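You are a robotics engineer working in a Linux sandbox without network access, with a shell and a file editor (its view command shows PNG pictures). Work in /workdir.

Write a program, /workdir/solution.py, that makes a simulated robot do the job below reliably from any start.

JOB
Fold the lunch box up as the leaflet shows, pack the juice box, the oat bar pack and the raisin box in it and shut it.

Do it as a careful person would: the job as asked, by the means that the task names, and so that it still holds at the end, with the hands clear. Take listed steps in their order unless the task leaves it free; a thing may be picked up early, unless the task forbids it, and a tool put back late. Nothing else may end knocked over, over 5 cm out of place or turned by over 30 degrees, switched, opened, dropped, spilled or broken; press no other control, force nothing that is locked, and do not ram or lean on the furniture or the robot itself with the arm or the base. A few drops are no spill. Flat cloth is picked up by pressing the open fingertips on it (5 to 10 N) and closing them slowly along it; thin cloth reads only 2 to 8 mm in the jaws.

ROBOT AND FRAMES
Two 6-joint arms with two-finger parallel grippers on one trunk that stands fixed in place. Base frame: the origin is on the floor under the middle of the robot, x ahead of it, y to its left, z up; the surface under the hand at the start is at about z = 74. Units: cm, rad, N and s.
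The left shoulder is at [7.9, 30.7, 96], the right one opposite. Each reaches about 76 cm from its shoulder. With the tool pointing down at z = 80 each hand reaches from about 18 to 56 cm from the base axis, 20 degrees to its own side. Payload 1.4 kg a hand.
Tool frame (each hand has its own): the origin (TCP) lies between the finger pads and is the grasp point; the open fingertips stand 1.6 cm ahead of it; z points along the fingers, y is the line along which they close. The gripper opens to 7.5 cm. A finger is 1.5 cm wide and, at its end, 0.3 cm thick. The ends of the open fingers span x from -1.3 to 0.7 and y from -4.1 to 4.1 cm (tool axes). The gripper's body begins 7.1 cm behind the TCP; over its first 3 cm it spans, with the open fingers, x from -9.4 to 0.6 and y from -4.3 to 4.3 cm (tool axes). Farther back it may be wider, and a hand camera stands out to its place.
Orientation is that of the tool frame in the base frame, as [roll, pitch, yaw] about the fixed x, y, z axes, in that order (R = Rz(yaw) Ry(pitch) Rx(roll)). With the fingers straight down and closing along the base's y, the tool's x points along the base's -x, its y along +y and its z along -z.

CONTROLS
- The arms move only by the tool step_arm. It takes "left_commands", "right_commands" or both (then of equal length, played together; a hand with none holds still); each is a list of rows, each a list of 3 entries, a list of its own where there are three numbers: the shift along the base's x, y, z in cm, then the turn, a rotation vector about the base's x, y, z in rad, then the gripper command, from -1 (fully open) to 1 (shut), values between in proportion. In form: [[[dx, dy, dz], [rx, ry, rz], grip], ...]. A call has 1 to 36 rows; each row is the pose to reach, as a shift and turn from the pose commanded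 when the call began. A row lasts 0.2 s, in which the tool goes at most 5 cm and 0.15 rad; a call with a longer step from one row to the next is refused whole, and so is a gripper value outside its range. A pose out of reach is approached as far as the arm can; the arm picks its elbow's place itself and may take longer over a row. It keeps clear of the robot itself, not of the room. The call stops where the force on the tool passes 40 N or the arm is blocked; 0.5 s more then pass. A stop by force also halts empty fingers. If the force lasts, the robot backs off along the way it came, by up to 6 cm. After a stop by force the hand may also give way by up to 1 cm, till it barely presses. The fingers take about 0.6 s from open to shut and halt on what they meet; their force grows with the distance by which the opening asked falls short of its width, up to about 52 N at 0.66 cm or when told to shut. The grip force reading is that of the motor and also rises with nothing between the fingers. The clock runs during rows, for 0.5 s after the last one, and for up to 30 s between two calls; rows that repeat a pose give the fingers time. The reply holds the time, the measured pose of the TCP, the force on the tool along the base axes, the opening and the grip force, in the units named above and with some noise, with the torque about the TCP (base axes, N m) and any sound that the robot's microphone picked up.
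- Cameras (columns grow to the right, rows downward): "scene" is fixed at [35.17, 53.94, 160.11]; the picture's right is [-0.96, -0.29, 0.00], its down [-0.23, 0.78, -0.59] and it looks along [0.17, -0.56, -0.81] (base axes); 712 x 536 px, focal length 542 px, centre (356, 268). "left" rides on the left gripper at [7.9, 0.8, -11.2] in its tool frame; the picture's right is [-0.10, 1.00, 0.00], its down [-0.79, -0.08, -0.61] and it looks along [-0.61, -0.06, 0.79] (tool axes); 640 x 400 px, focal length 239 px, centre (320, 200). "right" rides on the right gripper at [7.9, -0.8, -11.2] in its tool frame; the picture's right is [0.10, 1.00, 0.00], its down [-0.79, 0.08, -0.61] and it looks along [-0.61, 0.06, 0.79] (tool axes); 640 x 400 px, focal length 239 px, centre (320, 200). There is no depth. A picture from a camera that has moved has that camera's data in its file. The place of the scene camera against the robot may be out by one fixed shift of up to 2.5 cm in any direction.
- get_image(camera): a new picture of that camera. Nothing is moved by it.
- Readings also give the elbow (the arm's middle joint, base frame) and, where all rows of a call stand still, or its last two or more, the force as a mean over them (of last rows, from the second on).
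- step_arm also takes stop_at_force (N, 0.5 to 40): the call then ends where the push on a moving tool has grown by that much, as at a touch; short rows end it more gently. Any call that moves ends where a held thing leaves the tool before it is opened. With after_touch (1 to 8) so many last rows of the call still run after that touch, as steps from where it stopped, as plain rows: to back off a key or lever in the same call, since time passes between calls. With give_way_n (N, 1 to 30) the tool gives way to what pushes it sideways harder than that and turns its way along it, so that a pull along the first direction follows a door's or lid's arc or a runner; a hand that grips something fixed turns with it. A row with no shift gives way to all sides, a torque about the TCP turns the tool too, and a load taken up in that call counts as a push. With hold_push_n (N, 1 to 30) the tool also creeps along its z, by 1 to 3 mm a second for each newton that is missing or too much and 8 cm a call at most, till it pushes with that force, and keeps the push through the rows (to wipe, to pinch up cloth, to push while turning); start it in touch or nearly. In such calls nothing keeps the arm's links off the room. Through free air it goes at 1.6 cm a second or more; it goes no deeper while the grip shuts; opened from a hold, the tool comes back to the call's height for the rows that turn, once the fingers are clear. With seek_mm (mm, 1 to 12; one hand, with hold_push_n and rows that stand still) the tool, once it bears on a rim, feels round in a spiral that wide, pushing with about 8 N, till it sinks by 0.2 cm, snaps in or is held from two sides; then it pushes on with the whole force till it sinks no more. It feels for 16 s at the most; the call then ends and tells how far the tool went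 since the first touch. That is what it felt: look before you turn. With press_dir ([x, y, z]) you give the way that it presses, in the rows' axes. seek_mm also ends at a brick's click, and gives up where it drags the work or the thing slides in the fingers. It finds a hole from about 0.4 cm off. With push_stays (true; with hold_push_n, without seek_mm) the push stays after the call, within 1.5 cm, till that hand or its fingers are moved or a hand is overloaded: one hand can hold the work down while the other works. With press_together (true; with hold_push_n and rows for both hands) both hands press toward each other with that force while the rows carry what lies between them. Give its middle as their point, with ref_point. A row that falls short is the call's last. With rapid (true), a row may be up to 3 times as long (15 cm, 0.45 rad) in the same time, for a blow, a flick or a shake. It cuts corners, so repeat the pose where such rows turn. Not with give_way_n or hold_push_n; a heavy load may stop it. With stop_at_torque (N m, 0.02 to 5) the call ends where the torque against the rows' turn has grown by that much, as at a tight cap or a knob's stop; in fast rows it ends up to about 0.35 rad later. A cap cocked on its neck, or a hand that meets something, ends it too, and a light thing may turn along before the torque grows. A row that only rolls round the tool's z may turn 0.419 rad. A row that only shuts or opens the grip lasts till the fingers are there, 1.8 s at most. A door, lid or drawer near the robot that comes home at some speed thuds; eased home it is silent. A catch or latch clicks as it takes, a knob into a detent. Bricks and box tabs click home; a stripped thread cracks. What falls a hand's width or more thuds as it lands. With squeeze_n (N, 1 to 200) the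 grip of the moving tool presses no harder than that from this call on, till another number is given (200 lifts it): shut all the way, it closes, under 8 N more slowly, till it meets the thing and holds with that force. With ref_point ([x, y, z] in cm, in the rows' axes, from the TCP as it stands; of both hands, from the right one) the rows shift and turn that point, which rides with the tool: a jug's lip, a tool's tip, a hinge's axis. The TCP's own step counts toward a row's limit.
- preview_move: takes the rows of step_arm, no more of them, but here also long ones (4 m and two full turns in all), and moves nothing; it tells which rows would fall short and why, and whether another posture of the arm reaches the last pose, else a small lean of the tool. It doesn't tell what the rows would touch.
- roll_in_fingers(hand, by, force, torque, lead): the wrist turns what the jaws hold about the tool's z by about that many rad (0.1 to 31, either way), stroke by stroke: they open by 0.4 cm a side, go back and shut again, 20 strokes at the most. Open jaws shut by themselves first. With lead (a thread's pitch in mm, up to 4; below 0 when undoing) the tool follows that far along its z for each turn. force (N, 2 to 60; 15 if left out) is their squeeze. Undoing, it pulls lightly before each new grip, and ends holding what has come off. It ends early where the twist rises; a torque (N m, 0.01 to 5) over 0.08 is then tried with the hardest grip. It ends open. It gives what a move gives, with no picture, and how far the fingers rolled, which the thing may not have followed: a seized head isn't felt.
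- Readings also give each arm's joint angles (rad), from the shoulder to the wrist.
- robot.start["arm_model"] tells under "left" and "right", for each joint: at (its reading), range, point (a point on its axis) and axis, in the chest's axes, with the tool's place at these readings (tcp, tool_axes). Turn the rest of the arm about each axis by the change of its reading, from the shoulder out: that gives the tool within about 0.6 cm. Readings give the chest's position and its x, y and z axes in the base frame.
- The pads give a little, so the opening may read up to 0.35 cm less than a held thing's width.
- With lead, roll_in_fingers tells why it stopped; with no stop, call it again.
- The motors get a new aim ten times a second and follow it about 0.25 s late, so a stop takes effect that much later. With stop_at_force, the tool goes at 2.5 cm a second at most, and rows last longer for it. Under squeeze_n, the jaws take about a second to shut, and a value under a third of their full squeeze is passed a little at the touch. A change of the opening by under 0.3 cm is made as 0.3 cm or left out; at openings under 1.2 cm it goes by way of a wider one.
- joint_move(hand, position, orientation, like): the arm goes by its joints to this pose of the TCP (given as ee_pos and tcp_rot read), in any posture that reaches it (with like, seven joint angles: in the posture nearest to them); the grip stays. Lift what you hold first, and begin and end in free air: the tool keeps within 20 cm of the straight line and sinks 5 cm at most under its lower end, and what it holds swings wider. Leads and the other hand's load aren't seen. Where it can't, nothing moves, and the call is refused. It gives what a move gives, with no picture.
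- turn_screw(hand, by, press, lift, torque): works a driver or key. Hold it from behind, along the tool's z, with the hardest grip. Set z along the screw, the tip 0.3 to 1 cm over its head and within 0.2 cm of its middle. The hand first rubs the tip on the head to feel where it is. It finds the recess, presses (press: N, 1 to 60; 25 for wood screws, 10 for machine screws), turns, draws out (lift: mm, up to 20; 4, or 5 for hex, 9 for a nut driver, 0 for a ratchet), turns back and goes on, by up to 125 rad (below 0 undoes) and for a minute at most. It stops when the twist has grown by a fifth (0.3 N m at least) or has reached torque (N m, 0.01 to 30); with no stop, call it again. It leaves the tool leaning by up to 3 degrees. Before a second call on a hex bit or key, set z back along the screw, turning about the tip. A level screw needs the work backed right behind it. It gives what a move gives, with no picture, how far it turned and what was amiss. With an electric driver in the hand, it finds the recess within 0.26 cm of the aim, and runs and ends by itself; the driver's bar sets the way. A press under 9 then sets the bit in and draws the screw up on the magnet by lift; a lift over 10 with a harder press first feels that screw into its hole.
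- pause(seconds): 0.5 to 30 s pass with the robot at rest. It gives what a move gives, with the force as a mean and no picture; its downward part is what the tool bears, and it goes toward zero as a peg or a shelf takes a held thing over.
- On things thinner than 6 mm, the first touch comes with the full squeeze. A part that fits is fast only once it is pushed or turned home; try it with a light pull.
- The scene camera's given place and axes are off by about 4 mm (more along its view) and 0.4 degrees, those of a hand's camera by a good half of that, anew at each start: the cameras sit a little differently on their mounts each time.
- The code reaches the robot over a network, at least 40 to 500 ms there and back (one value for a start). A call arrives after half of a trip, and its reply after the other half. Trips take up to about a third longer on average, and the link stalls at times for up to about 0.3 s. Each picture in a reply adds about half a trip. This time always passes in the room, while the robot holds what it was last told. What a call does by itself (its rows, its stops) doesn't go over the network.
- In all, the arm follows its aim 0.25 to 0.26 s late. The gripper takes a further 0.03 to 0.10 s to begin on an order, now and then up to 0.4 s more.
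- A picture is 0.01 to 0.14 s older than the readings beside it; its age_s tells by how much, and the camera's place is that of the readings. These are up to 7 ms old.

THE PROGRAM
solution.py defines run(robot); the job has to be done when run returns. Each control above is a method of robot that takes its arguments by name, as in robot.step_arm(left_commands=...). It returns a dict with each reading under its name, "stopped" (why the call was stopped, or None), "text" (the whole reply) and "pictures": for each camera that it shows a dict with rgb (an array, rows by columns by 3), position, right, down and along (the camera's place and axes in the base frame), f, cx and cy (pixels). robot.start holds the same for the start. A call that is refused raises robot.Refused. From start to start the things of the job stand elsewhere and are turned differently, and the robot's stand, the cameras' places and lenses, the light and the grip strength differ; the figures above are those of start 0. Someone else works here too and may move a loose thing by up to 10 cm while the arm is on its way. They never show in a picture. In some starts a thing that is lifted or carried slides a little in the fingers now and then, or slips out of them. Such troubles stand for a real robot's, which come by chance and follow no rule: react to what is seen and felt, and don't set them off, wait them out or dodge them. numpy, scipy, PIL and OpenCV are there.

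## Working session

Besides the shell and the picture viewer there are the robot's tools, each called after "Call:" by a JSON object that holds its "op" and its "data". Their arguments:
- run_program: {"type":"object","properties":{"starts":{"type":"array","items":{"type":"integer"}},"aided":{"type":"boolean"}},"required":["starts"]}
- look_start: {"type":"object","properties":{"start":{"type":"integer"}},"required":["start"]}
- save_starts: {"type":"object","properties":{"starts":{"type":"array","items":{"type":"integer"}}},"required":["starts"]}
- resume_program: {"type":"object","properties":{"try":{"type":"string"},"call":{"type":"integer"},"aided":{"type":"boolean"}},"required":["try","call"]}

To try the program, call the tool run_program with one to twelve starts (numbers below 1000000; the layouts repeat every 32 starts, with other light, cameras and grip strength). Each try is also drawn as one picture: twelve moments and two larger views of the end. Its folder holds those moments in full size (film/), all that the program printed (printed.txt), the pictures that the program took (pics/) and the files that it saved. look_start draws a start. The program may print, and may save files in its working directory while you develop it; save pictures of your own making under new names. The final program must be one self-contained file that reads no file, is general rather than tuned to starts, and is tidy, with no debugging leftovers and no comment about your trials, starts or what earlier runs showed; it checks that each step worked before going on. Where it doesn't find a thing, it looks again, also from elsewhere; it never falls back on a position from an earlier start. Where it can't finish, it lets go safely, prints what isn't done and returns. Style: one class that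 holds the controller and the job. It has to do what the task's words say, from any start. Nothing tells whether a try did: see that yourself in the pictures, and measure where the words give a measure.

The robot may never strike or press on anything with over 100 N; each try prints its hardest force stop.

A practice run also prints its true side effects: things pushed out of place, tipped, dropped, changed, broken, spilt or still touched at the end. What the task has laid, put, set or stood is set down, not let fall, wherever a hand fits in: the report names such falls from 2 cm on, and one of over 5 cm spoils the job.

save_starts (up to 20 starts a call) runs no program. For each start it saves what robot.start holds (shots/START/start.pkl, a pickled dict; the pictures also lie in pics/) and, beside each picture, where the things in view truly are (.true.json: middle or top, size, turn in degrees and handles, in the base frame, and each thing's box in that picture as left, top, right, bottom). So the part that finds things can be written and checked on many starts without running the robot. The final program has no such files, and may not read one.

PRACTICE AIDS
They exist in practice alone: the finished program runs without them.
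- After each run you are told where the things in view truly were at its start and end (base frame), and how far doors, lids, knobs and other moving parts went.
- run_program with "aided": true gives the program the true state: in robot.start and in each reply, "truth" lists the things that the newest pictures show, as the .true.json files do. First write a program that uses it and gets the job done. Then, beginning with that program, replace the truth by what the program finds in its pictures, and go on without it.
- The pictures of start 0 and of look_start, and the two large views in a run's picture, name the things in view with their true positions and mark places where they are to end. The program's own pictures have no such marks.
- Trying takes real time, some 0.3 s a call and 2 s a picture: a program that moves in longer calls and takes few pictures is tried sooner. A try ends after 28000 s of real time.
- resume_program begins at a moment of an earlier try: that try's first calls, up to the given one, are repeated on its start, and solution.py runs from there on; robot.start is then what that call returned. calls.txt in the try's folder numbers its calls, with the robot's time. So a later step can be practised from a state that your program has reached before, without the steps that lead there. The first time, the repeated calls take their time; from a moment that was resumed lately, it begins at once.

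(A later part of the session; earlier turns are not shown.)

```bash
cd /workdir; sed -n 260,499p src/e_fold.py; cat src/z_dev.py; cat dev/all.py
```

```text
    def ear_aim(self, s, t, angle, opening=0.0):
        """An aim with the left fingers astride the top of an ear that stands at `angle`."""
        turns, shifts = panel_frames(self.folded(EAR[s, t], angle)[0])
        axes = turn(2, np.radians(self.state[BOX[2]])) @ turns[EAR[s, t]]
        x, z = axes @ (0, s * t, 0), axes @ (-s, 0, 0)
        spot = turns[EAR[s, t]] @ (s * 12.7, t * (10.6 + 0.4 * s), 0) + shifts[EAR[s, t]]
        return self.within_reach("left", Aim(self.at(*spot), np.c_[x, np.cross(z, x), z], opening))

    def fold_ear(self, s, t):
        """Turn an ear in with the left hand while the right holds the card down."""
        self.bring(FOR_SIDES)
        work = [self.ear_aim(s, t, angle, 2) for angle in (8, 50, 100, 160)]
        self.hold_down("right", *self.best_hold("right", list(product((-5, 0, 5), (-10, -17))), (0, 0, -14), work + [raised(work[0], 5)], [self.angles]))
        self.twist_ear(s, t, 162 + 4 * t, 2)
        if self.angles[EAR[s, t]] < 80:
            self.twist_ear(s, t, 170, 15)
        self.release("right")
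        if self.angles[EAR[s, t]] < 74:
            raise Failed("an ear does not stay in")

    def twist_ear(self, s, t, farthest, wait):
        """Grip an ear and twist it so far round its hinge that it springs back to a right angle."""
        ear, aim = EAR[s, t], partial(self.ear_aim, s, t)
        start = max(8, self.angles[ear])
        self.travel("left", raised(aim(start, 4.5), 5), rest=2)
        self.see("left")
        astride = aim(start, 4.5)._replace(tip=aim(self.angles[ear]).tip)
        self.move({"left": [raised(astride, 3), astride, aim(start)]}, speed=1.5, rest=2)
        self.move({"left": [aim(angle) for angle in np.linspace(start, farthest, 12)]}, speed=1)
        self.wait(wait)
        self.move({"left": [aim(angle) for angle in np.linspace(farthest, 90, 6)] + [aim(90, 2.5), raised(aim(90, 2.5), 6)]}, speed=1.5, rest=2)
        self.expect(CREASES[ear], 88, 8)
        self.cov[CREASES[SIDE[s]], CREASES[SIDE[s]]] += 2**2
        self.loosen(0.2, 1)
        self.see("left")

    # ------------------------------------------------------------ the front wall

    def wall_aim(self, v, w, opening=0.0, inward=0.0, up=0.0):
        """An aim for the right hand's leading finger behind the inner wall."""
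        return self.pose("right", (-6, v, w), 0, 90, 45, opening, np.array([0, inward, up]))._replace(offset=opening / 2 * ACROSS)

    def front_angles(self, front, roll):
        angles = self.angles.copy()
        angles[[FRONT, RIM, INNER]] = front, roll / 4, 3 * roll / 4
        return angles

    def roll_aim(self, front, roll, outer, force):
        """An aim for the right hand with one finger on the inner wall and the other at `outer` (v, w)."""
        turns, shifts = panel_frames(self.front_angles(front, roll))
        inner = turns[INNER] @ (-6, -17.6, -0.1) + shifts[INNER]
        span = inner[1:] - outer
        aim = self.pose("right", inner, 0, 90, np.degrees(np.arctan2(span[1], span[0])), np.linalg.norm(span), force * turns[INNER][:, 2])
        return aim._replace(offset=aim.opening / 2 * ACROSS)

    def insist(self, hand, aims, most):
        """Go through `aims`, pushing harder, with up to `most` N, wherever the tip trails."""
        extra = NO_PUSH
        for aim in aims:
            for _ in range(4):
                push = aim.push + extra
                push = push * min(1, most / np.linalg.norm(push))
                self.move({hand: [aim._replace(push=push)]}, speed=0.8)
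                miss = aim.tip - self.where(hand, aim.offset)[0]
                extra = push - aim.push + 1.2 * miss
                if np.linalg.norm(miss) < 0.5 or np.linalg.norm(aim.push + extra) > most + 1:
                    break

    def plan_front(self):
        work = [self.edge_aim("right", INNER, 0, (0, 0, 0), 6, 52, 11), self.wall_aim(-6.5, 7.8, 6, 1.5)] + [self.roll_aim(*step) for step in ROLL[:3]]
        sweep = [self.front_angles(90, roll) for roll in (30, 60, 90)]
        return self.best_hold("left", list(product((-3, -1, 1), (1.5, 2.5))), (0, -3, -20), work, sweep)

    @property
    def latched(self):
        return "click" in self.sounds

    def fold_front(self):
        """Raise the front wall, roll the inner wall over the ears and press its tabs home."""
        if self.latched:
            return
        if self.angles[FRONT] > 75 and self.angles[RIM] + self.angles[INNER] > 150:
            self.park("left")
            self.travel("right", raised(self.seat_aim(2, 6), 9), rest=2)
            self.move({"right": [raised(self.seat_aim(2, 6), 2)]}, speed=1.5)
        else:
            self.roll_front()
        self.seat_tabs()

    def roll_front(self):
        self.bring(FOR_FRONT, slack=3 if self.angles[FRONT] > 20 else 1)
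        self.hold_down("left", *self.plan_front())
        if self.angles[[FRONT, RIM, INNER]] @ (2, 1, 1) < 16:
            self.catch_front()
        self.raise_front()
        self.insist("right", [self.roll_aim(*step) for step in ROLL[:3]], 8)
        self.let_go(["left"], 14)
        self.park("left")
        self.insist("right", [self.roll_aim(*step) for step in ROLL[3:]], 6)

    def catch_front(self):
        """Lift the inner wall's edge in ever longer strokes: each leaves a gap that gives the next a better hold."""
        stroke = partial(self.stroke, "right", aim := partial(self.edge_aim, "right", INNER, 0, (0, 0, 0)), 6.13)
        self.travel("right", raised(aim(7.1), 5), rest=2)
        self.see("right")
        for force in (7, 6, 8, 7, 9):
            stroke(5, [(10, 5, 0), (20, 5.5, 0)], 0.25)
            stroke(force - 1.5, [(12, force - 1.5, 0), (26, force - 1, 0), (40, force, 0), (55, force, 0)], 0.25)
            held = stroke(force - 1, [(angle, force - 1 - max(0, angle - 45) / 12, -min(angle / 30, 1.5)) for angle in (15, 30, 45, 60, 78)], 0.4)
            if held:
                break
        self.move({"right": [raised(aim(7.8), 6), raised(aim(14), 7)]}, speed=2, rest=2)
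        self.loosen(0.4, 1)
        self.see_if_lifted("right", FRONT)
        if not held or self.angles[[FRONT, RIM, INNER]] @ (2, 1, 1) < 8:
            raise Failed("the front wall's edge could not be lifted")

    def raise_front(self):
        """Get a finger under the inner wall's edge and push it up till the front wall stands at the ears."""
        turns, shifts = panel_frames(self.angles)
        _, v, w = turns[INNER] @ (0, -19.52, 0) + shifts[INNER]
        v, w = min(v, -15.5), np.clip(w - 1.6, 0.1, 3)
        outside = self.wall_aim(v - 1.5, w)
        self.move({"right": self.route("right", outside, 6) + [self.wall_aim(v + 0.8, w, 0, 0.7)]}, speed=2)
        self.expect(CREASES[[FRONT, RIM, INNER]], (40, 15, 50), (15, 10, 25))
        self.move({"right": [self.wall_aim(*step) for step in ((-15.5, 4.5, 0, 0.8, 1.2), (-13, 6.3, 3, 1.2, 1.2), (-10.5, 7.4, 6, 1.5, 0.7), (-6.5, 7.8, 6, 1.5, 0))]}, speed=0.8)

    def seat_aim(self, tilt, opening=0.0, force=0.0):
        """An aim with the right hand astride the rolled wall: low on it when upright, with the palm on the rim at a tilt of 22 degrees."""
        aim = self.pose("right", (-6, -6.4, 0.8 + tilt / 15), 0, 180, tilt, opening, -force * UP)
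        palm = np.array([-8, 0, -8.0])
        return aim._replace(tip=aim.tip + aim.axes @ palm, offset=palm)

    def seat_tabs(self):
        """Pinch the walls hard, which drags the tabs over their slots, then lightly, and press on the rim till they click."""
        for force in (23, 28, 32):
            self.move({"right": [self.seat_aim(2, 3.2)]}, speed=1, rest=2, squeeze_n=200)
            self.move({"right": [self.seat_aim(2)]}, rest=6)
            self.move({"right": [self.seat_aim(2)]}, rest=3, squeeze_n=3)
            self.move({"right": [self.seat_aim(22), self.seat_aim(22, 0, force)]}, speed=0.7, rest=4)
            self.move({"right": [self.seat_aim(22)]}, speed=1.5)
            if self.latched:
                break
        self.move({"right": [self.seat_aim(22, 3), raised(self.seat_aim(22, 3), 9)]}, speed=1.5, rest=2, squeeze_n=200)
        self.loosen(0.6, 1.5)
        if not self.latched:
            raise Failed("the inner wall's tabs did not click")
        self.expect(CREASES[[FRONT, RIM, INNER, EAR[-1, -1], EAR[1, -1], *SIDE.values()]], 90, 1)
        self.see("right")

    # ------------------------------------------------------------ the back wall and the lid

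    def lid_frame(self, back, lid, flap=0.0):
        angles = self.angles.copy()
        angles[[BACK, LID, FLAP]] = back, lid, flap
        return panel_frames(angles)

    def wing_grip(self, back, opening):
        """An aim with the left hand astride the near wing, which pivots between the pads as the back wall rises."""
        turns, shifts = self.lid_frame(back, back / 6)
        return self.pose("left", turns[WING[-1]] @ (-11.2, 20.3, 0) + shifts[WING[-1]], -90, 0, 0, opening)

    def lid_aim(self, back, lid, radius, force=0.0):
        """An aim for the left fingertips on the outside of the lid, `radius` from its hinge."""
        turns, shifts = self.lid_frame(back, lid)
        spot = turns[LID] @ (-1, 12.91 + radius, -0.3) + shifts[LID]
        return self.pose("left", spot, 0, -90, np.interp(back + lid, (60, 150), (55, 20)), 0, force * turns[LID][:, 2])

    def lift_lid(self):
        """Lift the lid by a wing, so that it stays far enough off the table for a finger."""
        self.travel("left", raised(self.wing_grip(0, 4), 6), rest=2)
        self.see("left")
        self.move({"left": [raised(self.wing_grip(0, 4), 4), self.wing_grip(0, 4), self.wing_grip(0, 0)]}, speed=1.5, rest=5, squeeze_n=10)
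        self.move({"left": [self.wing_grip(angle, 0) for angle in (8, 16, 24, 32, 40, 45)]}, speed=1, rest=6)
        self.move({"left": [self.wing_grip(30, 0), self.wing_grip(16, 0), self.wing_grip(16, 3), raised(self.wing_grip(16, 3), 8)]}, speed=1.5, rest=2, squeeze_n=200)
        self.expect(CREASES[[BACK, LID]], (14, -2), (7, 3))
        self.see("left")
        if self.angles[BACK] < 6:
            raise Failed("the lid could not be lifted")

    def raise_back(self):
        """Holding the box by its front wall, stand the back wall up."""
        self.bring(FOR_LID)
        self.park("left")
        self.take_wall()
        self.move({"right": [self.wall_grip(0)._replace(push=-4 * UP)]})
        if self.angles[BACK] < 8:
            self.lift_lid()
        back, lid = max(3, self.angles[BACK] - 6), self.angles[LID]
        outside = self.lid_aim(back, lid, 15)
        self.move({"left": [raised(outside, 12), outside, self.lid_aim(back, lid, 11.5)]}, speed=2)
        self.move({"left": [self.lid_aim(b, b / 6, np.interp(b, (45, 90), (11.5, 5)), 1.5) for b in (30, 45, 60, 75, 90)]}, speed=1)
        self.wait(15)
        self.move({"left": [self.lid_aim(b, 10, 6) for b in (75, 60, 45, 33)] + [self.lid_aim(33, 5, 15), raised(self.lid_aim(33, 5, 16), 6)]}, speed=1.5)
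        self.expect(CREASES[[BACK, LID]], (42, 4), (9, 4))
        self.leave_wall()
        self.park("left")
        if self.angles[BACK] < 25:
            raise Failed("the back wall did not come up")

    def brace_aim(self, v, w=4.5):
        return self.pose("right", (-2, v, w), 0, 90, 45)

    def flap_aim(self, lid, flap, force=0.0):
        """An aim for the right fingertips on the outside of the flap, with the back wall upright."""
        turns, shifts = self.lid_frame(90, lid, flap)
        return self.pose("right", turns[FLAP] @ (-1, np.interp(lid, (64, 75), (29, 28.4)), -0.25) + shifts[FLAP], 0, 90, 45, 0, force * turns[FLAP][:, 2])

    def tuck_flap(self):
        """Swing the lid down while the right hand steers its flap in behind the front wall."""
        back, lid, flap = self.angles[[BACK, LID, FLAP]]
        outside = self.lid_aim(back - 12, lid, 16)
        self.move({"left": self.route("left", outside, outside.tip[2] + 5 - TABLE) + [self.lid_aim(back - 10, lid, 9)]}, speed=2.5)
        self.expect(CREASES[[BACK, LID]], (55, 30), (15, 25))
        self.move({"left": [self.lid_aim(*step, 1.5) for step in ((60, 10, 8), (75, 15, 7), (90, 20, 6), (90, 35, 6), (90, 48, 6))]}, speed=1)
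        self.move({"right": [self.brace_aim(-12, 5), self.brace_aim(-12, 15), self.flap_aim(48, flap - 25)]}, speed=2)
        steps = (48, flap), (48, 85), (50, 100), (54, 112), (64, 112), (75, 108)
        self.move({"left": [self.lid_aim(90, lid, 6, 1.5) for lid, _ in steps], "right": [self.flap_aim(*step, 2) for step in steps]}, speed=0.5, rest=2)
        self.move({"right": [self.flap_aim(75, 60), self.brace_aim(-9), self.brace_aim(-7.2)]}, speed=1.5)

    def shut_lid(self):
        """Shut the lid with the left hand while the right one backs the front wall."""
        self.bring(FOR_LID)
        self.park("left")
        self.travel("right", self.brace_aim(-10, 12), 12, rest=2)
        self.see("right")
        self.move({"right": [self.brace_aim(-9), self.brace_aim(-7.1)]}, speed=1.5)
        if self.angles[BACK] + self.angles[LID] < 155:
            self.tuck_flap()
        else:
            self.travel("left", self.lid_aim(90, 60, 8), 14)
        self.move({"left": [self.lid_aim(90, 80, 8, 2), self.lid_aim(90, 90, 10, 3), self.lid_aim(90, 90, 10, 7)]}, speed=0.7)
        self.wait(15)
        self.move({"right": [self.brace_aim(-10), self.brace_aim(-11, 14)]}, speed=2)
        self.let_go(["left"], 14)
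        self.park(*HANDS)
        self.loosen(0.5, 1.5)
        if not self.inspect(BACK) or self.angles[BACK] + self.angles[LID] < 174:
            raise Failed("the lid does not stay shut")

import pickle, os, time
np.set_printoptions(precision=1, suppress=True, linewidth=220)
TRUE_NAMES = {SIDE[-1]:'left side',SIDE[1]:'right side',EAR[-1,-1]:'left front ear',EAR[-1,1]:'left back ear',EAR[1,-1]:'right front ear',EAR[1,1]:'right back ear',FRONT:'front wall',RIM:'wall top',INNER:'inner wall',BACK:'back wall',LID:'lid',WING[-1]:'left lid wing',WING[1]:'right lid wing',FLAP:'lid flap'}
SHORT = {SIDE[-1]:'S-',SIDE[1]:'S+',EAR[-1,-1]:'Ef-',EAR[-1,1]:'Eb-',EAR[1,-1]:'Ef+',EAR[1,1]:'Eb+',FRONT:'F',RIM:'R',INNER:'I',BACK:'B',LID:'L',WING[-1]:'W-',WING[1]:'W+',FLAP:'Fl'}
T0=time.time()
import builtins
_log=[None,None]
def print(*a,flush=True):
    if _log[0] is None and os.getcwd().startswith('/workdir/dev'): return builtins.print(*a)
    _log[0]=_log[0] or open('log.txt','w'); builtins.print(*a,file=_log[0],flush=True); trace('#',*a)
def trace(*a):
    _log[1]=_log[1] or open('trace.txt','w'); builtins.print(*a,file=_log[1],flush=True)
class Spy:
    def __init__(s, robot):
        s.robot=robot; s.start=robot.start; s.Refused=robot.Refused; s.n=0; s.T={}; s.fresh={}; s.note(robot.start); s.t=0
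    def note(s, r):
        if r.get('truth'):
            s.fresh={t['name'].replace('lunch box ',''):t for t in r['truth']}; s.T.update(s.fresh)
        s.t=r.get('time',getattr(s,'t',0))
        extra={k:v for k,v in r.items() if not(k.startswith(('left_','right_','chest','left joints','right joints')) or k in('text','time','pictures','truth','arm_model')) and v and not k.startswith(('stopped in','stops so'))}
        if extra: trace(r.get('text'))
        if extra: print('   !', s.n, str(extra).replace('hand out of reach, approached as far as the arm can','')[:130])
        return r
    def __getattr__(s, name):
        def call(**kw):
            s.n+=1; return s.note(getattr(s.robot,name)(**kw))
        return call
class Dev(LunchBoxJob):
    use_truth=False; quiet=False; shown={}; first=0; last=None
    def __init__(s, robot, resume=None):
        spy=Spy(robot); s.log=[]
        if resume:
            d=pickle.load(open(resume,'rb')); spy.n=d.pop('n'); spy.T=d.pop('T'); s.gains={c:np.float32([.96,1,1.04]) for c in('scene',*HANDS)}; s.holds_tried=[]; s.__dict__.update(d); s.reading=robot.start; s.robot=spy; s.packs={PACKS[i]:Sighting(*g) for i,g in d.get('packs',{}).items()}; s.aim={h:Aim(*a[:4],*([a[4] if np.ndim(a[4]) else a[4]*ACROSS] if len(a)>4 else [])) for h,a in s.aim.items()}
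        else: super().__init__(spy)
    def mark(s, name, text=''):
        d={k:v for k,v in s.__dict__.items() if k not in('robot','log','first','last','quiet','use_truth','used','inner','all','holds_tried')}; d['n']=s.robot.n; d['T']=s.robot.T; d['aim']={h:tuple(a) for h,a in s.aim.items()}; d['packs']={PACKS.index(p):tuple(g) for p,g in s.packs.items()}
        pickle.dump(d,open(f'ck_{name}.pkl','wb')); print('==',name,text,'call',s.robot.n,'t',round(s.robot.t),'real',round(time.time()-T0),'cpu',round(time.process_time()))
    def steps(s):
        s.all=super().steps(); return s.all[s.first:s.last]
    all=()
    def attempt(s, name, step, *a):
        k=[i for i,x in enumerate(s.all) if x[1] is step]
        if k: s.mark(str(k[0]),name)
        return super().attempt(name,step,*a)
    def hold_down(s, hand, best, room, *a):
        if room<3: print('   pin room %.1f'%room)
        return super().hold_down(hand,best,room,*a)
    def draw_bounds(s):
        super().draw_bounds(); print(' edge',s.edge,'end',s.right_end,'foot',s.foot[30:110:8],{p.name[0]:(g.place.round(),round(g.miss,1)) for p,g in s.packs.items()})
    def send(s, rows, options):
        import sys
        f=sys._getframe(1)
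        while f.f_code.co_name in('move','send','travel'): f=f.f_back
        try: return super().send(rows,options)
        finally:
            for h in rows[0]:
                tip,ax=s.where(h,s.aim[h].offset); trace(s.robot.n,'%.0f'%s.robot.t,f.f_code.co_name,h[0],len(rows),'aim',s.in_box_frame(s.aim[h].tip),'push',s.aim[h].push,'err',tip-s.aim[h].tip,'F',s.reading[h+'_wrist_force'],'w',s.reading[h+'_gripper_width'])
    def stroke(s,hand,*a):
        r=super().stroke(hand,*a)
        if s.spy_strokes: s.robot.get_image(camera=hand); t=s.true_angles(); print('  stroke',a[2],a[3][-1][0],r,' '.join('%s=%.1f'%(SHORT[i],t[i]) for i in (FRONT,RIM,INNER) if i in t))
        elif not r: print('  slip',a[2],a[3][-1][0])
        return r
    spy_strokes=False
    dbgs={}; used=None
    def fit_view(s, camera, view):
        f,sl=super().fit_view(camera,view); s.dbgs[id(f.change)]=fit_box.debug; return f,sl
    def absorb(s, slope, change, information): s.used=change; super().absorb(slope,change,information)
    inner=False
    def decide(s, views, panels, stances):
        recs=[dict(n=s.robot.n,camera=c,view=v,state=s.state.copy(),cov=s.cov.copy(),truth=dict(s.robot.fresh),cit=s.camera_in_tool,dbg=None,aim={h:tuple(a) for h,a in s.aim.items()},decide=(panels,stances)) for c,v in views.items()]
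        s.inner=True
        try: ok=super().decide(views,panels,stances)
        finally: s.inner=False
        for r in recs: r['after']=s.state.copy()
        s.log+=recs; ta={i:s.robot.T[n]['now'] for i,n in TRUE_NAMES.items() if n in s.robot.T}; b=s.robot.T.get('lunch box')
        if not s.quiet: print(' decide',s.robot.n,ok,s.state[BOX].round(1),b and '(%s %s %s)'%(*b['centre'][:2],b['yaw']),' '.join('%s=%.0f(%s)'%(SHORT[i],s.angles[i],ta.get(i)) for i in SHORT if i in panels or abs(ta.get(i,s.angles[i])-s.angles[i])>4))
        return ok
    def true_angles(s): return {i:s.robot.fresh[n]['now'] for i,n in TRUE_NAMES.items() if n in s.robot.fresh}
    def measure(s, camera, view):
        if s.inner: return super().measure(camera, view)
        ta=s.true_angles(); rec=dict(n=s.robot.n,camera=camera,view=view,state=s.state.copy(),cov=s.cov.copy(),truth=dict(s.robot.fresh),cit=s.camera_in_tool); s.log.append(rec)
        if s.use_truth:
            for i,a in ta.items(): s.expect(CREASES[i],a,.7)
        fit_box.debug=None; before=s.state[BOX].copy()
        rec['aim']={h:tuple(a) for h,a in s.aim.items()}; f=super().measure(camera, view); rec['after']=s.state.copy(); fit_box.debug=s.dbgs.get(id(s.used)) if f else fit_box.debug; rec['dbg']=fit_box.debug
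        b=s.robot.fresh.get('lunch box')
        if not s.quiet or not f:
            dbg=fit_box.debug
            print(' look',s.robot.n,camera[0],'%d/%d'%(dbg[1].sum(),dbg[2].sum()) if dbg else '', 'box' if f else 'BAD',s.state[BOX].round(1),b and '(%s %s %s t%s)'%(*b['centre'][:2],b['yaw'],b['tilt']),
              ' '.join('%s%.0f'%(SHORT[i]+'=',s.angles[i])+('(%.0f)'%ta[i] if i in ta and abs(ta[i]-s.angles[i])>1.5 else '') for i in SHORT if abs(s.angles[i]-rec['state'][CREASES[i]])>1.5 or abs(ta.get(i,s.angles[i])-s.angles[i])>3))
        return f
    def sight(s, pack):
        g=super().sight(pack); t=s.robot.fresh.get(pack.name)
        print(' sight',s.robot.n,pack.name[0],g and '%s miss %.2f'%(g.place,g.miss),t and '(%s %s %s yaw %s t%s)'%(*t['centre'],t['yaw'],t['tilt'])); return g
    def peek(s, tag='', camera='scene'):
        s.robot.get_image(camera=camera); b=s.robot.fresh.get('lunch box')
        print(' peek',s.robot.n,tag,b and '(%s %s %s t%s)'%(*b['centre'][:2],b['yaw'],b['tilt']),' '.join('%s=%.0f'%(SHORT[i],a) for i,a in s.true_angles().items() if abs(a-s.shown.get(i,0))>1.5)); s.shown=s.true_angles()
    def st(s, h, tag=''):
        tip,ax=s.where(h,s.aim[h].offset); print('  ',tag,h[0],'aim',s.in_box_frame(s.aim[h].tip),'err',tip-s.aim[h].tip,'F',s.reading[h+'_wrist_force'],'w',s.reading[h+'_gripper_width'])
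    def save(s):
        for r in s.log: r['view']=r['view']._replace(rgb=cv2.imencode('.png',np.clip(r['view'].rgb,0,255).astype(np.uint8))[1]) if r['view'].rgb.ndim==3 else r['view']
        pickle.dump([dict(r,view=tuple(r['view'])) for r in s.log],open('log.pkl','wb'))
def dev_at(robot, rundir, step, n):
    """State at call n (a look) of a logged run."""
    j=Dev(robot,f'/workdir/runs/{rundir}/ck_{step}.pkl'); r=[r for r in pickle.load(open(f'/workdir/runs/{rundir}/log.pkl','rb')) if r['n']<=n][-1]
    j.state,j.cov=r['after'].copy(),r['cov'].copy(); j.robot.n=n
    for h in HANDS:
        j.aim[h]=Aim(*r['aim'][h]); j.joints[h]=j.joints_for(h,j.aim[h])[0]; j.lag[h]=np.zeros(6); j.sent[h]=j.command_for(h,j.aim[h]); j.check_command(h) if not j.aim[h].push.any() else 0
    return j
def run(robot):
    j=Dev(robot)
    try: j.run()
    except Exception:
        import traceback; print(traceback.format_exc()); raise
    finally: j.save()
```

```bash
cd /workdir; cp -r src src_bak_096; grep -n -A40 "== 4" runs/096_start32/log.txt | cut -c1-220 | head -70; cat dev/off.py; cat dev/t40.py
```

```text
41:== 4 an ear call 134 t 418 real 723 cpu 60
42-   pin room 2.6
43- look 136 r 166/186 box [ 37.6  14.4 -11.2] (37.3 13.7 -11.0 t0) Eb-=-10(-14)
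44- look 141 l 177/223 box [ 37.5  14.3 -11.2] (37.3 13.7 -11.0 t0) Eb-=-13
45-Trouble with an ear: the left hand cannot reach [44.8  1.8 78.1]
46- decide 151 True [ 37.5  14.3 -11. ] (37.3 13.7 -11.0) Ef+=-10(-10.4)
47-   pin room 2.8
48- look 153 r 134/172 box [ 37.5  14.3 -11.1] (37.3 13.7 -11.0 t0) 
49- look 158 l 164/187 box [ 37.5  14.3 -11.1] (37.3 13.7 -11.0 t0) 
50-Trouble with an ear: the left hand cannot reach [44.9  1.8 78.1]
51- decide 168 True [ 37.6  14.4 -10.9] (37.3 13.7 -11.0) Ef+=-8(-10.4)
52-   pin room 2.7
53- look 170 r 240/273 box [ 37.5  14.4 -10.9] (37.3 13.7 -11.0 t0) 
54- look 175 l 185/227 box [ 37.6  14.4 -11. ] (37.3 13.7 -11.0 t0) 
55-Trouble with an ear: the left hand cannot reach [44.8  1.8 78.1]
56- decide 185 True [ 37.6  14.4 -11. ] (37.3 13.7 -11.0) Ef+=-10(-10.4)
57-   pin room 2.7
58- look 187 r 173/201 box [ 37.5  14.4 -11. ] (37.3 13.7 -11.0 t0) 
59- look 192 l 202/234 box [ 37.6  14.3 -11. ] (37.3 13.7 -11.0 t0) 
60-Trouble with an ear: the left hand cannot reach [44.9  1.8 78.1]
61- decide 202 True [ 37.5  14.4 -11.1] (37.3 13.8 -11.0) Ef+=-10(-10.4)
62-   pin room 2.6
63- look 204 r 208/240 box [ 37.5  14.5 -11.1] (37.3 13.8 -11.0 t0) 
64- look 209 l 192/215 box [ 37.5  14.4 -11.1] (37.3 13.8 -11.0 t0) 
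65-Trouble with an ear: the left hand cannot reach [44.8  1.8 78.1]
66-Not done: an ear, an ear, an ear, an ear, the front wall, the far wing, the near wing, the flap, the back wall, packing the juice box, packing the oat bar pack, packing the raisin box, shutting the lid
import pickle,json,glob,sys,time
src=''.join(open(f).read() for f in sorted(glob.glob('/workdir/src/[a-x]_*.py'))+['/workdir/src/z_dev.py'])
exec(compile(src,'sol','exec'))
POSES=pickle.load(open('/workdir/dev/poses.pkl','rb'))
def start(k): return pickle.load(open(f'/workdir/shots/{k}/start.pkl','rb'))
def truepose(k): p=POSES[k]; return np.array([p[0],p[1],np.degrees(p[2])])
class Fake:
    def __init__(s,k): s.start=start(k); s.Refused=Exception
def rundir(n): return sorted(glob.glob('/workdir/runs/%03d_*'%n))
def load_log(d):
    L=pickle.load(open(d+'/log.pkl','rb'))
    for r in L: v=r['view']; r['view']=View(cv2.imdecode(v[0],1),*v[1:])
    return L
from off import *
ims=[]
for s in (177,318,67,351):
    d=f'/workdir/runs/096_start{s}'; ck=pickle.load(open(d+'/ck_15.pkl','rb')); n=ck['n']
    t=[float(l.split()[1]) for l in open(d+'/calls.txt') if l.split()[0]==str(n)][0]
    fs=sorted(glob.glob(d+'/pics/*_right.png')); 
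    gets=[int(l.split()[0]) for l in open(d+'/calls.txt') if 'get_image' in l]
    allp=[f for f in sorted(glob.glob(d+'/pics/*.png')) if '/000_' not in f]
    f=allp[gets.index(n)]; im=cv2.imread(f); rgb=im[...,::-1]*ck['gains']['right']
    w,g,_=tints(rgb,.9); p=PACKS[1]; m=cv2.inRange(np.dstack([w,g]),*zip(p.warmth,p.greenness)); m=grow(~grow(m==0,2),2)
    o=im.copy(); o[m]=(255,0,255); ims.append(np.hstack([im[:300,100:540],o[:300,100:540]]))
cv2.imwrite('v.png',cv2.resize(np.vstack([np.hstack(ims[:2]),np.hstack(ims[2:])]),None,fx=.8,fy=.8,interpolation=cv2.INTER_AREA))
```

```bash
cd /workdir; grep -n -A60 "== 12" runs/096_start177/log.txt | cut -c1-220 | head -70; awk '$1>=334 && $1<=358' runs/096_start177/trace.txt | cut -c1-200
```

```text
93:== 12 the back wall call 334 t 939 real 1632 cpu 146
94- look 336 r 280/322 box [36.6  0.1 -9.4] (36.7 0.1 -10.0 t0) 
95- look 340 r 291/326 box [38.7 -0.1 -0.1] (38.8 0.1 0.0 t0) 
96- look 342 r 281/319 box [38.7 -0.1 -0.1] (38.8 0.1 0.0 t0) 
97- look 346 l 216/239 box [38.8 -0.1 -0.1] (38.8 -0.1 0.0 t0) 
98- look 350 l 173/225 box [38.8 -0.1 -0.1] (39.0 -0.1 0.0 t0) B=8(20)
99- look 356 r 213/278 box [38.8 -0.1 -0.1] (39.0 -0.2 0.0 t0) B=31 Fl=67(39)
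100-== 13 packing the juice box call 357 t 1027 real 1803 cpu 153
101- sight 359 j [ 42.2 -35.9  89.2] miss 0.16 (42.3 -35.6 75.5 yaw 89.0 t0)
102- sight 361 j [ 42.  -36.1  90.1] miss 0.16 (42.3 -35.6 75.5 yaw 89.0 t0)
103- look 365 r 149/200 box [38.9 -0.2 -0.1] (39.0 -0.2 0.0 t0) B=31(25) L=3(-37)
104- sight 369 j [43.1  0.4 89.7] miss 0.34 (43.1 -0.6 75.7 yaw 90.0 t0)
105-== 14 packing the oat bar pack call 369 t 1059 real 1850 cpu 156
106- sight 371 o [ 53.1 -31.5 129.9] miss 0.30 (53.0 -31.1 74.9 yaw 130.0 t0)
107- sight 373 o [ 53.1 -31.4 130.6] miss 0.20 (53.0 -31.1 74.9 yaw 130.0 t0)
108- look 377 r 131/183 box [38.9 -0.2 -0.1] (39.1 -0.1 0.0 t0) B=30(25) L=4(-36)
109- sight 381 o [38.4 -2.6  1.1] miss 3.78 (39.4 -0.2 75.1 yaw -90.0 t0)
110-== 15 packing the raisin box call 381 t 1092 real 1897 cpu 159
111- sight 383 r [ 35.8 -27.9  35.6] miss 0.18 (35.8 -27.6 75.0 yaw -145.0 t0)
112- sight 385 r [ 35.6 -27.9  35.6] miss 0.15 (35.8 -27.6 75.0 yaw -145.0 t0)
113- look 389 r 114/157 box [40.1 -0.4  1.1] (40.2 -0.2 1.0 t0) B=30(24)
114- sight 393 r [35.5 -0.5 90.1] miss 0.39 (35.3 -1.2 75.2 yaw -89.0 t0)
115-== 16 shutting the lid call 393 t 1123 real 1939 cpu 162
116- look 395 r 217/280 box [40.3 -0.4  1.2] (40.5 -0.2 1.0 t0) B=30(24) L=4(-36)
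117- look 399 r 225/293 box [38.6 -0.3  0.1] (38.8 -0.2 0.0 t0) R=90(87) B=30(24) L=4(-36)
118- look 401 r 212/335 box [38.6 -0.4 -0.1] (38.8 -0.2 0.0 t0) R=90(87) B=30(24) Fl=67(39)
119- decide 418 True [38.9 -0.4  0.1] (38.8 -0.2 0.0) B=92(24.0) L=87(-35.5) Fl=67(39.4)
120-The lunch box is folded, packed and shut.
334 939 park r 22 aim [ -3.7 -43.4  20. ] push [0. 0. 0.] err [ 0.  -0.2 -0.2] F [-0.3, 0.6, -0.3] w 7.5
335 944 take_wall r 16 aim [-2.  -6.5  9.4] push [0. 0. 0.] err [ 0.   0.1 -0. ] F [-0.8, -0.4, -0.1] w 4.0
337 950 take_wall r 12 aim [-2.  -6.5  3.4] push [0. 0. 0.] err [-0.2 -0.  -0.2] F [0.9, 0.2, 0.0] w 0.61
338 952 draw_box r 7 aim [-2.  -6.5  3.4] push [0. 0. 0.] err [ 0.  -0.1 -0. ] F [-0.7, -0.9, -0.4] w 0.61
339 954 leave_wall r 9 aim [-2.  -6.5 10.4] push [0. 0. 0.] err [ 0.1 -0.1 -0.1] F [-0.5, 0.7, -0.9] w 3.01
341 958 take_wall r 6 aim [-2.  -6.5  9.4] push [0. 0. 0.] err [0.1 0.  0.1] F [-0.1, -0.7, 0.6] w 4.01
343 964 take_wall r 12 aim [-2.  -6.5  3.4] push [0. 0. 0.] err [-0.1 -0.1 -0.2] F [0.4, 0.0, 0.3] w 0.61
344 964 raise_back r 1 aim [-2.  -6.5  3.4] push [-0. -0. -4.] err [-0.1 -0.1 -0.3] F [0.9, -0.3, 3.6] w 0.61
345 969 lift_lid l 19 aim [-8.2 20.3  9. ] push [0. 0. 0.] err [ 0.1 -0.2  0. ] F [-0.7, 0.3, 0.0] w 3.93
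347 975 lift_lid l 12 aim [-8.2 20.3  3. ] push [0. 0. 0.] err [-0.1  0.  -0.1] F [0.7, 0.2, -0.2] w 0.14
348 981 lift_lid l 23 aim [-8.2 13.2 12.1] push [0. 0. 0.] err [-0.4  1.1 -0.4] F [0.0, 2.5, -3.4] w 0.14
349 985 lift_lid l 16 aim [-8.2 18.7 15. ] push [0. 0. 0.] err [ 0.2 -0.   0. ] F [1.6, -0.6, -0.7] w 3.04
351 993 raise_back l 30 aim [-1.  24.4  0.1] push [0. 0. 0.] err [ 0.1 -0.1  0.3] F [-2.5, 0.4, 2.4] w 0.0
352 1000 raise_back l 31 aim [-1.   5.7 11.2] push [-0.  -1.4 -0.4] err [ 0.  -0.6  0.3] F [2.5, 0.4, 0.4] w 0.0
354 1020 raise_back l 23 aim [-1.  24.7 19.1] push [0. 0. 0.] err [ 0.1 -0.   0. ] F [0.7, 0.3, -1.0] w 0.0
355 1023 leave_wall r 9 aim [-2.  -6.5 10.4] push [0. 0. 0.] err [ 0.2 -0.1 -0. ] F [-0.1, 0.3, -0.8] w 3.01
357 1027 park l 14 aim [-12.9  42.1  20. ] push [0. 0. 0.] err [ 0.1 -0.   0.1] F [-0.4, -0.6, 0.5] w 7.5
358 1031 locate r 16 aim [  0.5 -35.3  13. ] push [0. 0. 0.] err [-0.1 -0.1 -0. ] F [-0.4, -0.1, -0.3] w 7.5
```

```bash
cd /workdir; for s in 67 106 142 177 211 247 281 318 351 357 396; do echo "-- $s"; grep -E "lift_lid|raise_back l" runs/096_start$s/trace.txt | cut -c1-140 | sed -n '3p;5p;6p'; sed -n '/== 12/,/== 13/p' runs/096_start$s/log.txt | grep -E "B=" | cut -c1-140; sed -n '/== 16/,$p' runs/096_start$s/log.txt | grep -E "decide|B=" | cut -c1-140; done
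```

```text
-- 67
421 1208 lift_lid l 23 aim [-8.3 13.2 12.1] push [0. 0. 0.] err [-0.2  0.4 -0.4] F [-0.2, 1.7, -2.4] w 0.16
424 1219 raise_back l 24 aim [-1.  24.2  2.6] push [0. 0. 0.] err [-0.2  0.  -0.1] F [1.3, 1.9, -1.1] w 0.0
425 1226 raise_back l 29 aim [-1.   5.7 11.2] push [-0.  -1.4 -0.4] err [-0.1 -0.4  0. ] F [-1.0, 1.6, 1.0] w 0.0
 decide 485 True [40.   0.2  1.4] (40.1 -0.5 1.0) B=93(88.1) L=86(92.7) Fl=69(87.2)
-- 106
367 1042 lift_lid l 23 aim [-8.2 13.2 12.1] push [0. 0. 0.] err [-0.2  0.4 -0.3] F [-0.5, 1.0, -2.1] w 0.18
370 1054 raise_back l 30 aim [-1.  24.4  1.2] push [0. 0. 0.] err [-0.1 -0.1 -0.1] F [-2.8, -1.8, 0.3] w 0.0
371 1061 raise_back l 30 aim [-1.   5.7 11.2] push [ 0.  -1.4 -0.4] err [-0.   0.1  0.1] F [-1.5, 1.9, 0.2] w 0.0
 look 369 l 245/291 box [40.7 -0.1  0.1] (40.9 0.3 0.0 t0) Ef+=95(90) R=88(83) I=90(98) B=12
 look 375 r 255/305 box [40.7 -0.1  0.1] (40.9 0.2 0.0 t0) Ef+=95(90) R=88(82) I=90(98) B=38 L=2(0)
 decide 437 True [40.9 -0.3 -0.2] (41.0 -0.4 0.0) Ef+=95(89.6) R=87(79.9) I=91(99.3) B=92(88.1) L=87(92.7) Fl=69(87.3)
-- 142
342 944 lift_lid l 23 aim [-8.3 13.2 12.1] push [0. 0. 0.] err [-0.2  0.7 -0.4] F [-0.3, 2.3, -2.5] w 0.16
345 954 raise_back l 24 aim [-1.  24.3  1.9] push [0. 0. 0.] err [ 0.  -0.2 -0.1] F [0.4, 0.4, -0.6] w 0.0
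346 961 raise_back l 30 aim [-1.   5.7 11.2] push [ 0.  -1.4 -0.4] err [ 0.1  0.4 -0.1] F [-1.8, 3.1, 1.2] w 0.0
 look 350 r 243/283 box [38.7 -0.1  0. ] (39.1 0.2 0.0 t0) B=40
 decide 432 True [38.9 -0.1  0.3] (39.3 -0.3 0.0) B=93(88.1) L=86(92.7) Fl=70(87.3)
-- 177
348 981 lift_lid l 23 aim [-8.2 13.2 12.1] push [0. 0. 0.] err [-0.4  1.1 -0.4] F [0.0, 2.5, -3.4] w 0.14
351 993 raise_back l 30 aim [-1.  24.4  0.1] push [0. 0. 0.] err [ 0.1 -0.1  0.3] F [-2.5, 0.4, 2.4] w 0.0
352 1000 raise_back l 31 aim [-1.   5.7 11.2] push [-0.  -1.4 -0.4] err [ 0.  -0.6  0.3] F [2.5, 0.4, 0.4] w 0.0
 look 350 l 173/225 box [38.8 -0.1 -0.1] (39.0 -0.1 0.0 t0) B=8(20)
 look 356 r 213/278 box [38.8 -0.1 -0.1] (39.0 -0.2 0.0 t0) B=31 Fl=67(39)
 look 395 r 217/280 box [40.3 -0.4  1.2] (40.5 -0.2 1.0 t0) B=30(24) L=4(-36)
 look 399 r 225/293 box [38.6 -0.3  0.1] (38.8 -0.2 0.0 t0) R=90(87) B=30(24) L=4(-36)
 look 401 r 212/335 box [38.6 -0.4 -0.1] (38.8 -0.2 0.0 t0) R=90(87) B=30(24) Fl=67(39)
 decide 418 True [38.9 -0.4  0.1] (38.8 -0.2 0.0) B=92(24.0) L=87(-35.5) Fl=67(39.4)
-- 211
399 1248 lift_lid l 23 aim [-8.1 13.3 12.1] push [0. 0. 0.] err [-0.4  0.7 -0.3] F [-1.1, 1.2, -1.8] w 0.17
402 1260 raise_back l 24 aim [-1.  24.2  2.5] push [0. 0. 0.] err [-0.1  0.  -0.1] F [1.5, 1.4, -0.2] w 0.0
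403 1266 raise_back l 29 aim [-1.   5.7 11.2] push [-0.  -1.4 -0.4] err [ 0.1  0.2 -0. ] F [-2.1, 2.7, 1.4] w 0.0
 decide 469 True [39.   0.2  0.1] (39.3 -0.1 0.0) R=90(80.3) I=90(98.9) B=93(88.1) L=84(92.8) Fl=69(87.2)
-- 247
392 1208 lift_lid l 23 aim [-8.1 13.3 12.1] push [0. 0. 0.] err [-0.3  0.6 -0.5] F [-0.9, 2.0, -1.9] w 0.17
395 1219 raise_back l 24 aim [-1.  24.3  2.1] push [0. 0. 0.] err [-0.1 -0.1 -0.3] F [-1.3, -0.6, 0.3] w 0.0
396 1226 raise_back l 29 aim [-1.   5.7 11.2] push [-0.  -1.4 -0.4] err [-0.   0.3 -0.1] F [-1.3, 2.4, 0.9] w 0.0
 decide 462 True [38.7  0.1  0.1] (39.0 -0.1 0.0) B=93(88.1) L=85(92.8) Fl=69(87.1)
-- 281
355 1140 lift_lid l 23 aim [-8.2 13.3 12.1] push [0. 0. 0.] err [-0.   0.5 -0.3] F [-0.8, 1.7, -2.3] w 0.18
358 1152 raise_back l 24 aim [-1.  24.2  2.6] push [0. 0. 0.] err [ 0.  -0.  -0.1] F [2.7, 1.8, -2.5] w 0.0
359 1159 raise_back l 29 aim [-1.   5.7 11.2] push [-0.  -1.4 -0.4] err [0.1 0.2 0. ] F [-2.4, 1.9, -0.4] w 0.0
 decide 425 True [38.8  0.  -0.3] (39.2 -0.4 0.0) Eb-=94(90.1) R=90(79.7) I=90(99.6) B=93(88.1) L=84(92.5) Fl=69(87.5)
-- 318
350 1052 lift_lid l 23 aim [-8.1 13.3 12.1] push [0. 0. 0.] err [-0.5  1.1 -0.1] F [-0.1, 1.5, -2.6] w 0.18
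353 1065 raise_back l 30 aim [-1.  24.4  1.1] push [0. 0. 0.] err [-0.2  0.1 -0.2] F [2.9, 3.1, -2.2] w 0.0
354 1072 raise_back l 30 aim [-1.   5.7 11.2] push [-0.  -1.4 -0.4] err [-0.2  0.2  0.2] F [1.0, 1.9, 0.6] w 0.0
 look 358 r 219/280 box [38.7 -0.  -0.3] (38.9 0.5 0.0 t0) B=39 W-=93(90)
 decide 440 True [38.9 -0.2  0.5] (39.0 0.1 1.0) B=92(88.1) L=87(92.8) Fl=67(87.2)
-- 351
332 1062 lift_lid l 23 aim [-8.3 13.2 12.1] push [0. 0. 0.] err [ 0.1  0.6 -0.4] F [-0.6, 2.2, -2.3] w 0.19
335 1075 raise_back l 30 aim [-1.  24.4  1. ] push [0. 0. 0.] err [ 0.2  0.2 -0.2] F [2.9, 2.8, -2.2] w 0.0
336 1082 raise_back l 30 aim [-1.   5.7 11.2] push [ 0.  -1.4 -0.4] err [ 0.3  0.4 -0.2] F [-3.0, 2.3, 0.3] w 0.0
 look 334 l 234/288 box [38.6  0.2  0.1] (38.7 0.9 0.0 t0) B=12
 look 340 r 248/302 box [38.6  0.2  0.1] (38.7 0.8 0.0 t0) B=38 L=3(0)
 decide 414 True [40.1  0.6  1.9] (40.1 0.6 2.0) Ef+=95(89.6) B=93(88.2) L=85(92.5) Fl=70(87.5)
-- 357
366 998 lift_lid l 23 aim [-8.1 13.3 12.1] push [0. 0. 0.] err [-0.3  0.8 -0.3] F [-0.1, 2.0, -1.7] w 0.16
369 1010 raise_back l 30 aim [-1.  24.4  0.9] push [0. 0. 0.] err [-0.1  0.1 -0.1] F [1.7, 2.2, -0.9] w 0.0
370 1017 raise_back l 31 aim [-1.   5.7 11.2] push [-0.  -1.4 -0.4] err [-0.   0.2 -0.1] F [0.3, 1.8, -1.3] w 0.0
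 look 368 l 237/290 box [38.8  0.1 -0.1] (38.9 0.3 -1.0 t0) R=90(84) I=90(97) B=12 W-=93(90)
 look 374 r 263/294 box [38.8  0.1 -0.1] (38.9 0.1 0.0 t0) R=90(82) I=90(97) B=38 W-=93(90)
 decide 436 True [38.8  0.2 -0.1] (38.8 -0.2 0.0) R=90(81.2) I=90(98.1) B=93(88.2) L=84(92.7) Fl=68(87.3)
-- 396
395 1074 lift_lid l 23 aim [-8.1 13.3 12.1] push [0. 0. 0.] err [-0.2  0.8 -0.3] F [-0.6, 1.4, -1.8] w 0.17
398 1085 raise_back l 24 aim [-1.  24.3  2.2] push [0. 0. 0.] err [-0.2 -0.  -0.2] F [2.1, 2.1, -1.0] w 0.0
399 1091 raise_back l 29 aim [-1.   5.7 11.2] push [-0.  -1.4 -0.4] err [-0.1  0.2 -0.1] F [-4.9, 4.8, 1.0] w 0.0
 decide 465 True [40.8  0.1 -0.5] (40.6 -0.3 0.0) R=90(82.4) I=90(96.9) B=93(88.2) L=85(92.7) Fl=69(87.3)
--
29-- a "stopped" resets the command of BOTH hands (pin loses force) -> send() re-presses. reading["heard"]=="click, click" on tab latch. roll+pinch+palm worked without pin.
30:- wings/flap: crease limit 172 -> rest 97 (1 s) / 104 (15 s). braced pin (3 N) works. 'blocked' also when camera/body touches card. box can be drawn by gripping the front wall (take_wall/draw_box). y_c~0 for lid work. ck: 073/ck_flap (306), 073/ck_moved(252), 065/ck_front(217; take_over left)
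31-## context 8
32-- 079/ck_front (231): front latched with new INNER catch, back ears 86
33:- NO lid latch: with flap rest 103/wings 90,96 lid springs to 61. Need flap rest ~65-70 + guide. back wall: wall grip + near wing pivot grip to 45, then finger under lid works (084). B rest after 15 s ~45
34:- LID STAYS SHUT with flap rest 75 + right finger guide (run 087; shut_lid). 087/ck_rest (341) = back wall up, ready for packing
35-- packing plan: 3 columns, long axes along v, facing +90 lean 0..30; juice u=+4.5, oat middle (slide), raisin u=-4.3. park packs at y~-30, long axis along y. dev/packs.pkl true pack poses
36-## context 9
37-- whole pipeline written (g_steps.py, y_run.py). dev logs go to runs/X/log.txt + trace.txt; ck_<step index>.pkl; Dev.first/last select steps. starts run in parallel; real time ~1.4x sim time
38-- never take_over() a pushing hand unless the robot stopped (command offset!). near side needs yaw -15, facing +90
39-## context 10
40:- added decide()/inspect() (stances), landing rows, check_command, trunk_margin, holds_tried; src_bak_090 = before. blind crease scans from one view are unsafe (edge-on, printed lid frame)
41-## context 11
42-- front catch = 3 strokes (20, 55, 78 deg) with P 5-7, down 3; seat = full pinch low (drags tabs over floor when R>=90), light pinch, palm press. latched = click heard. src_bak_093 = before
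```

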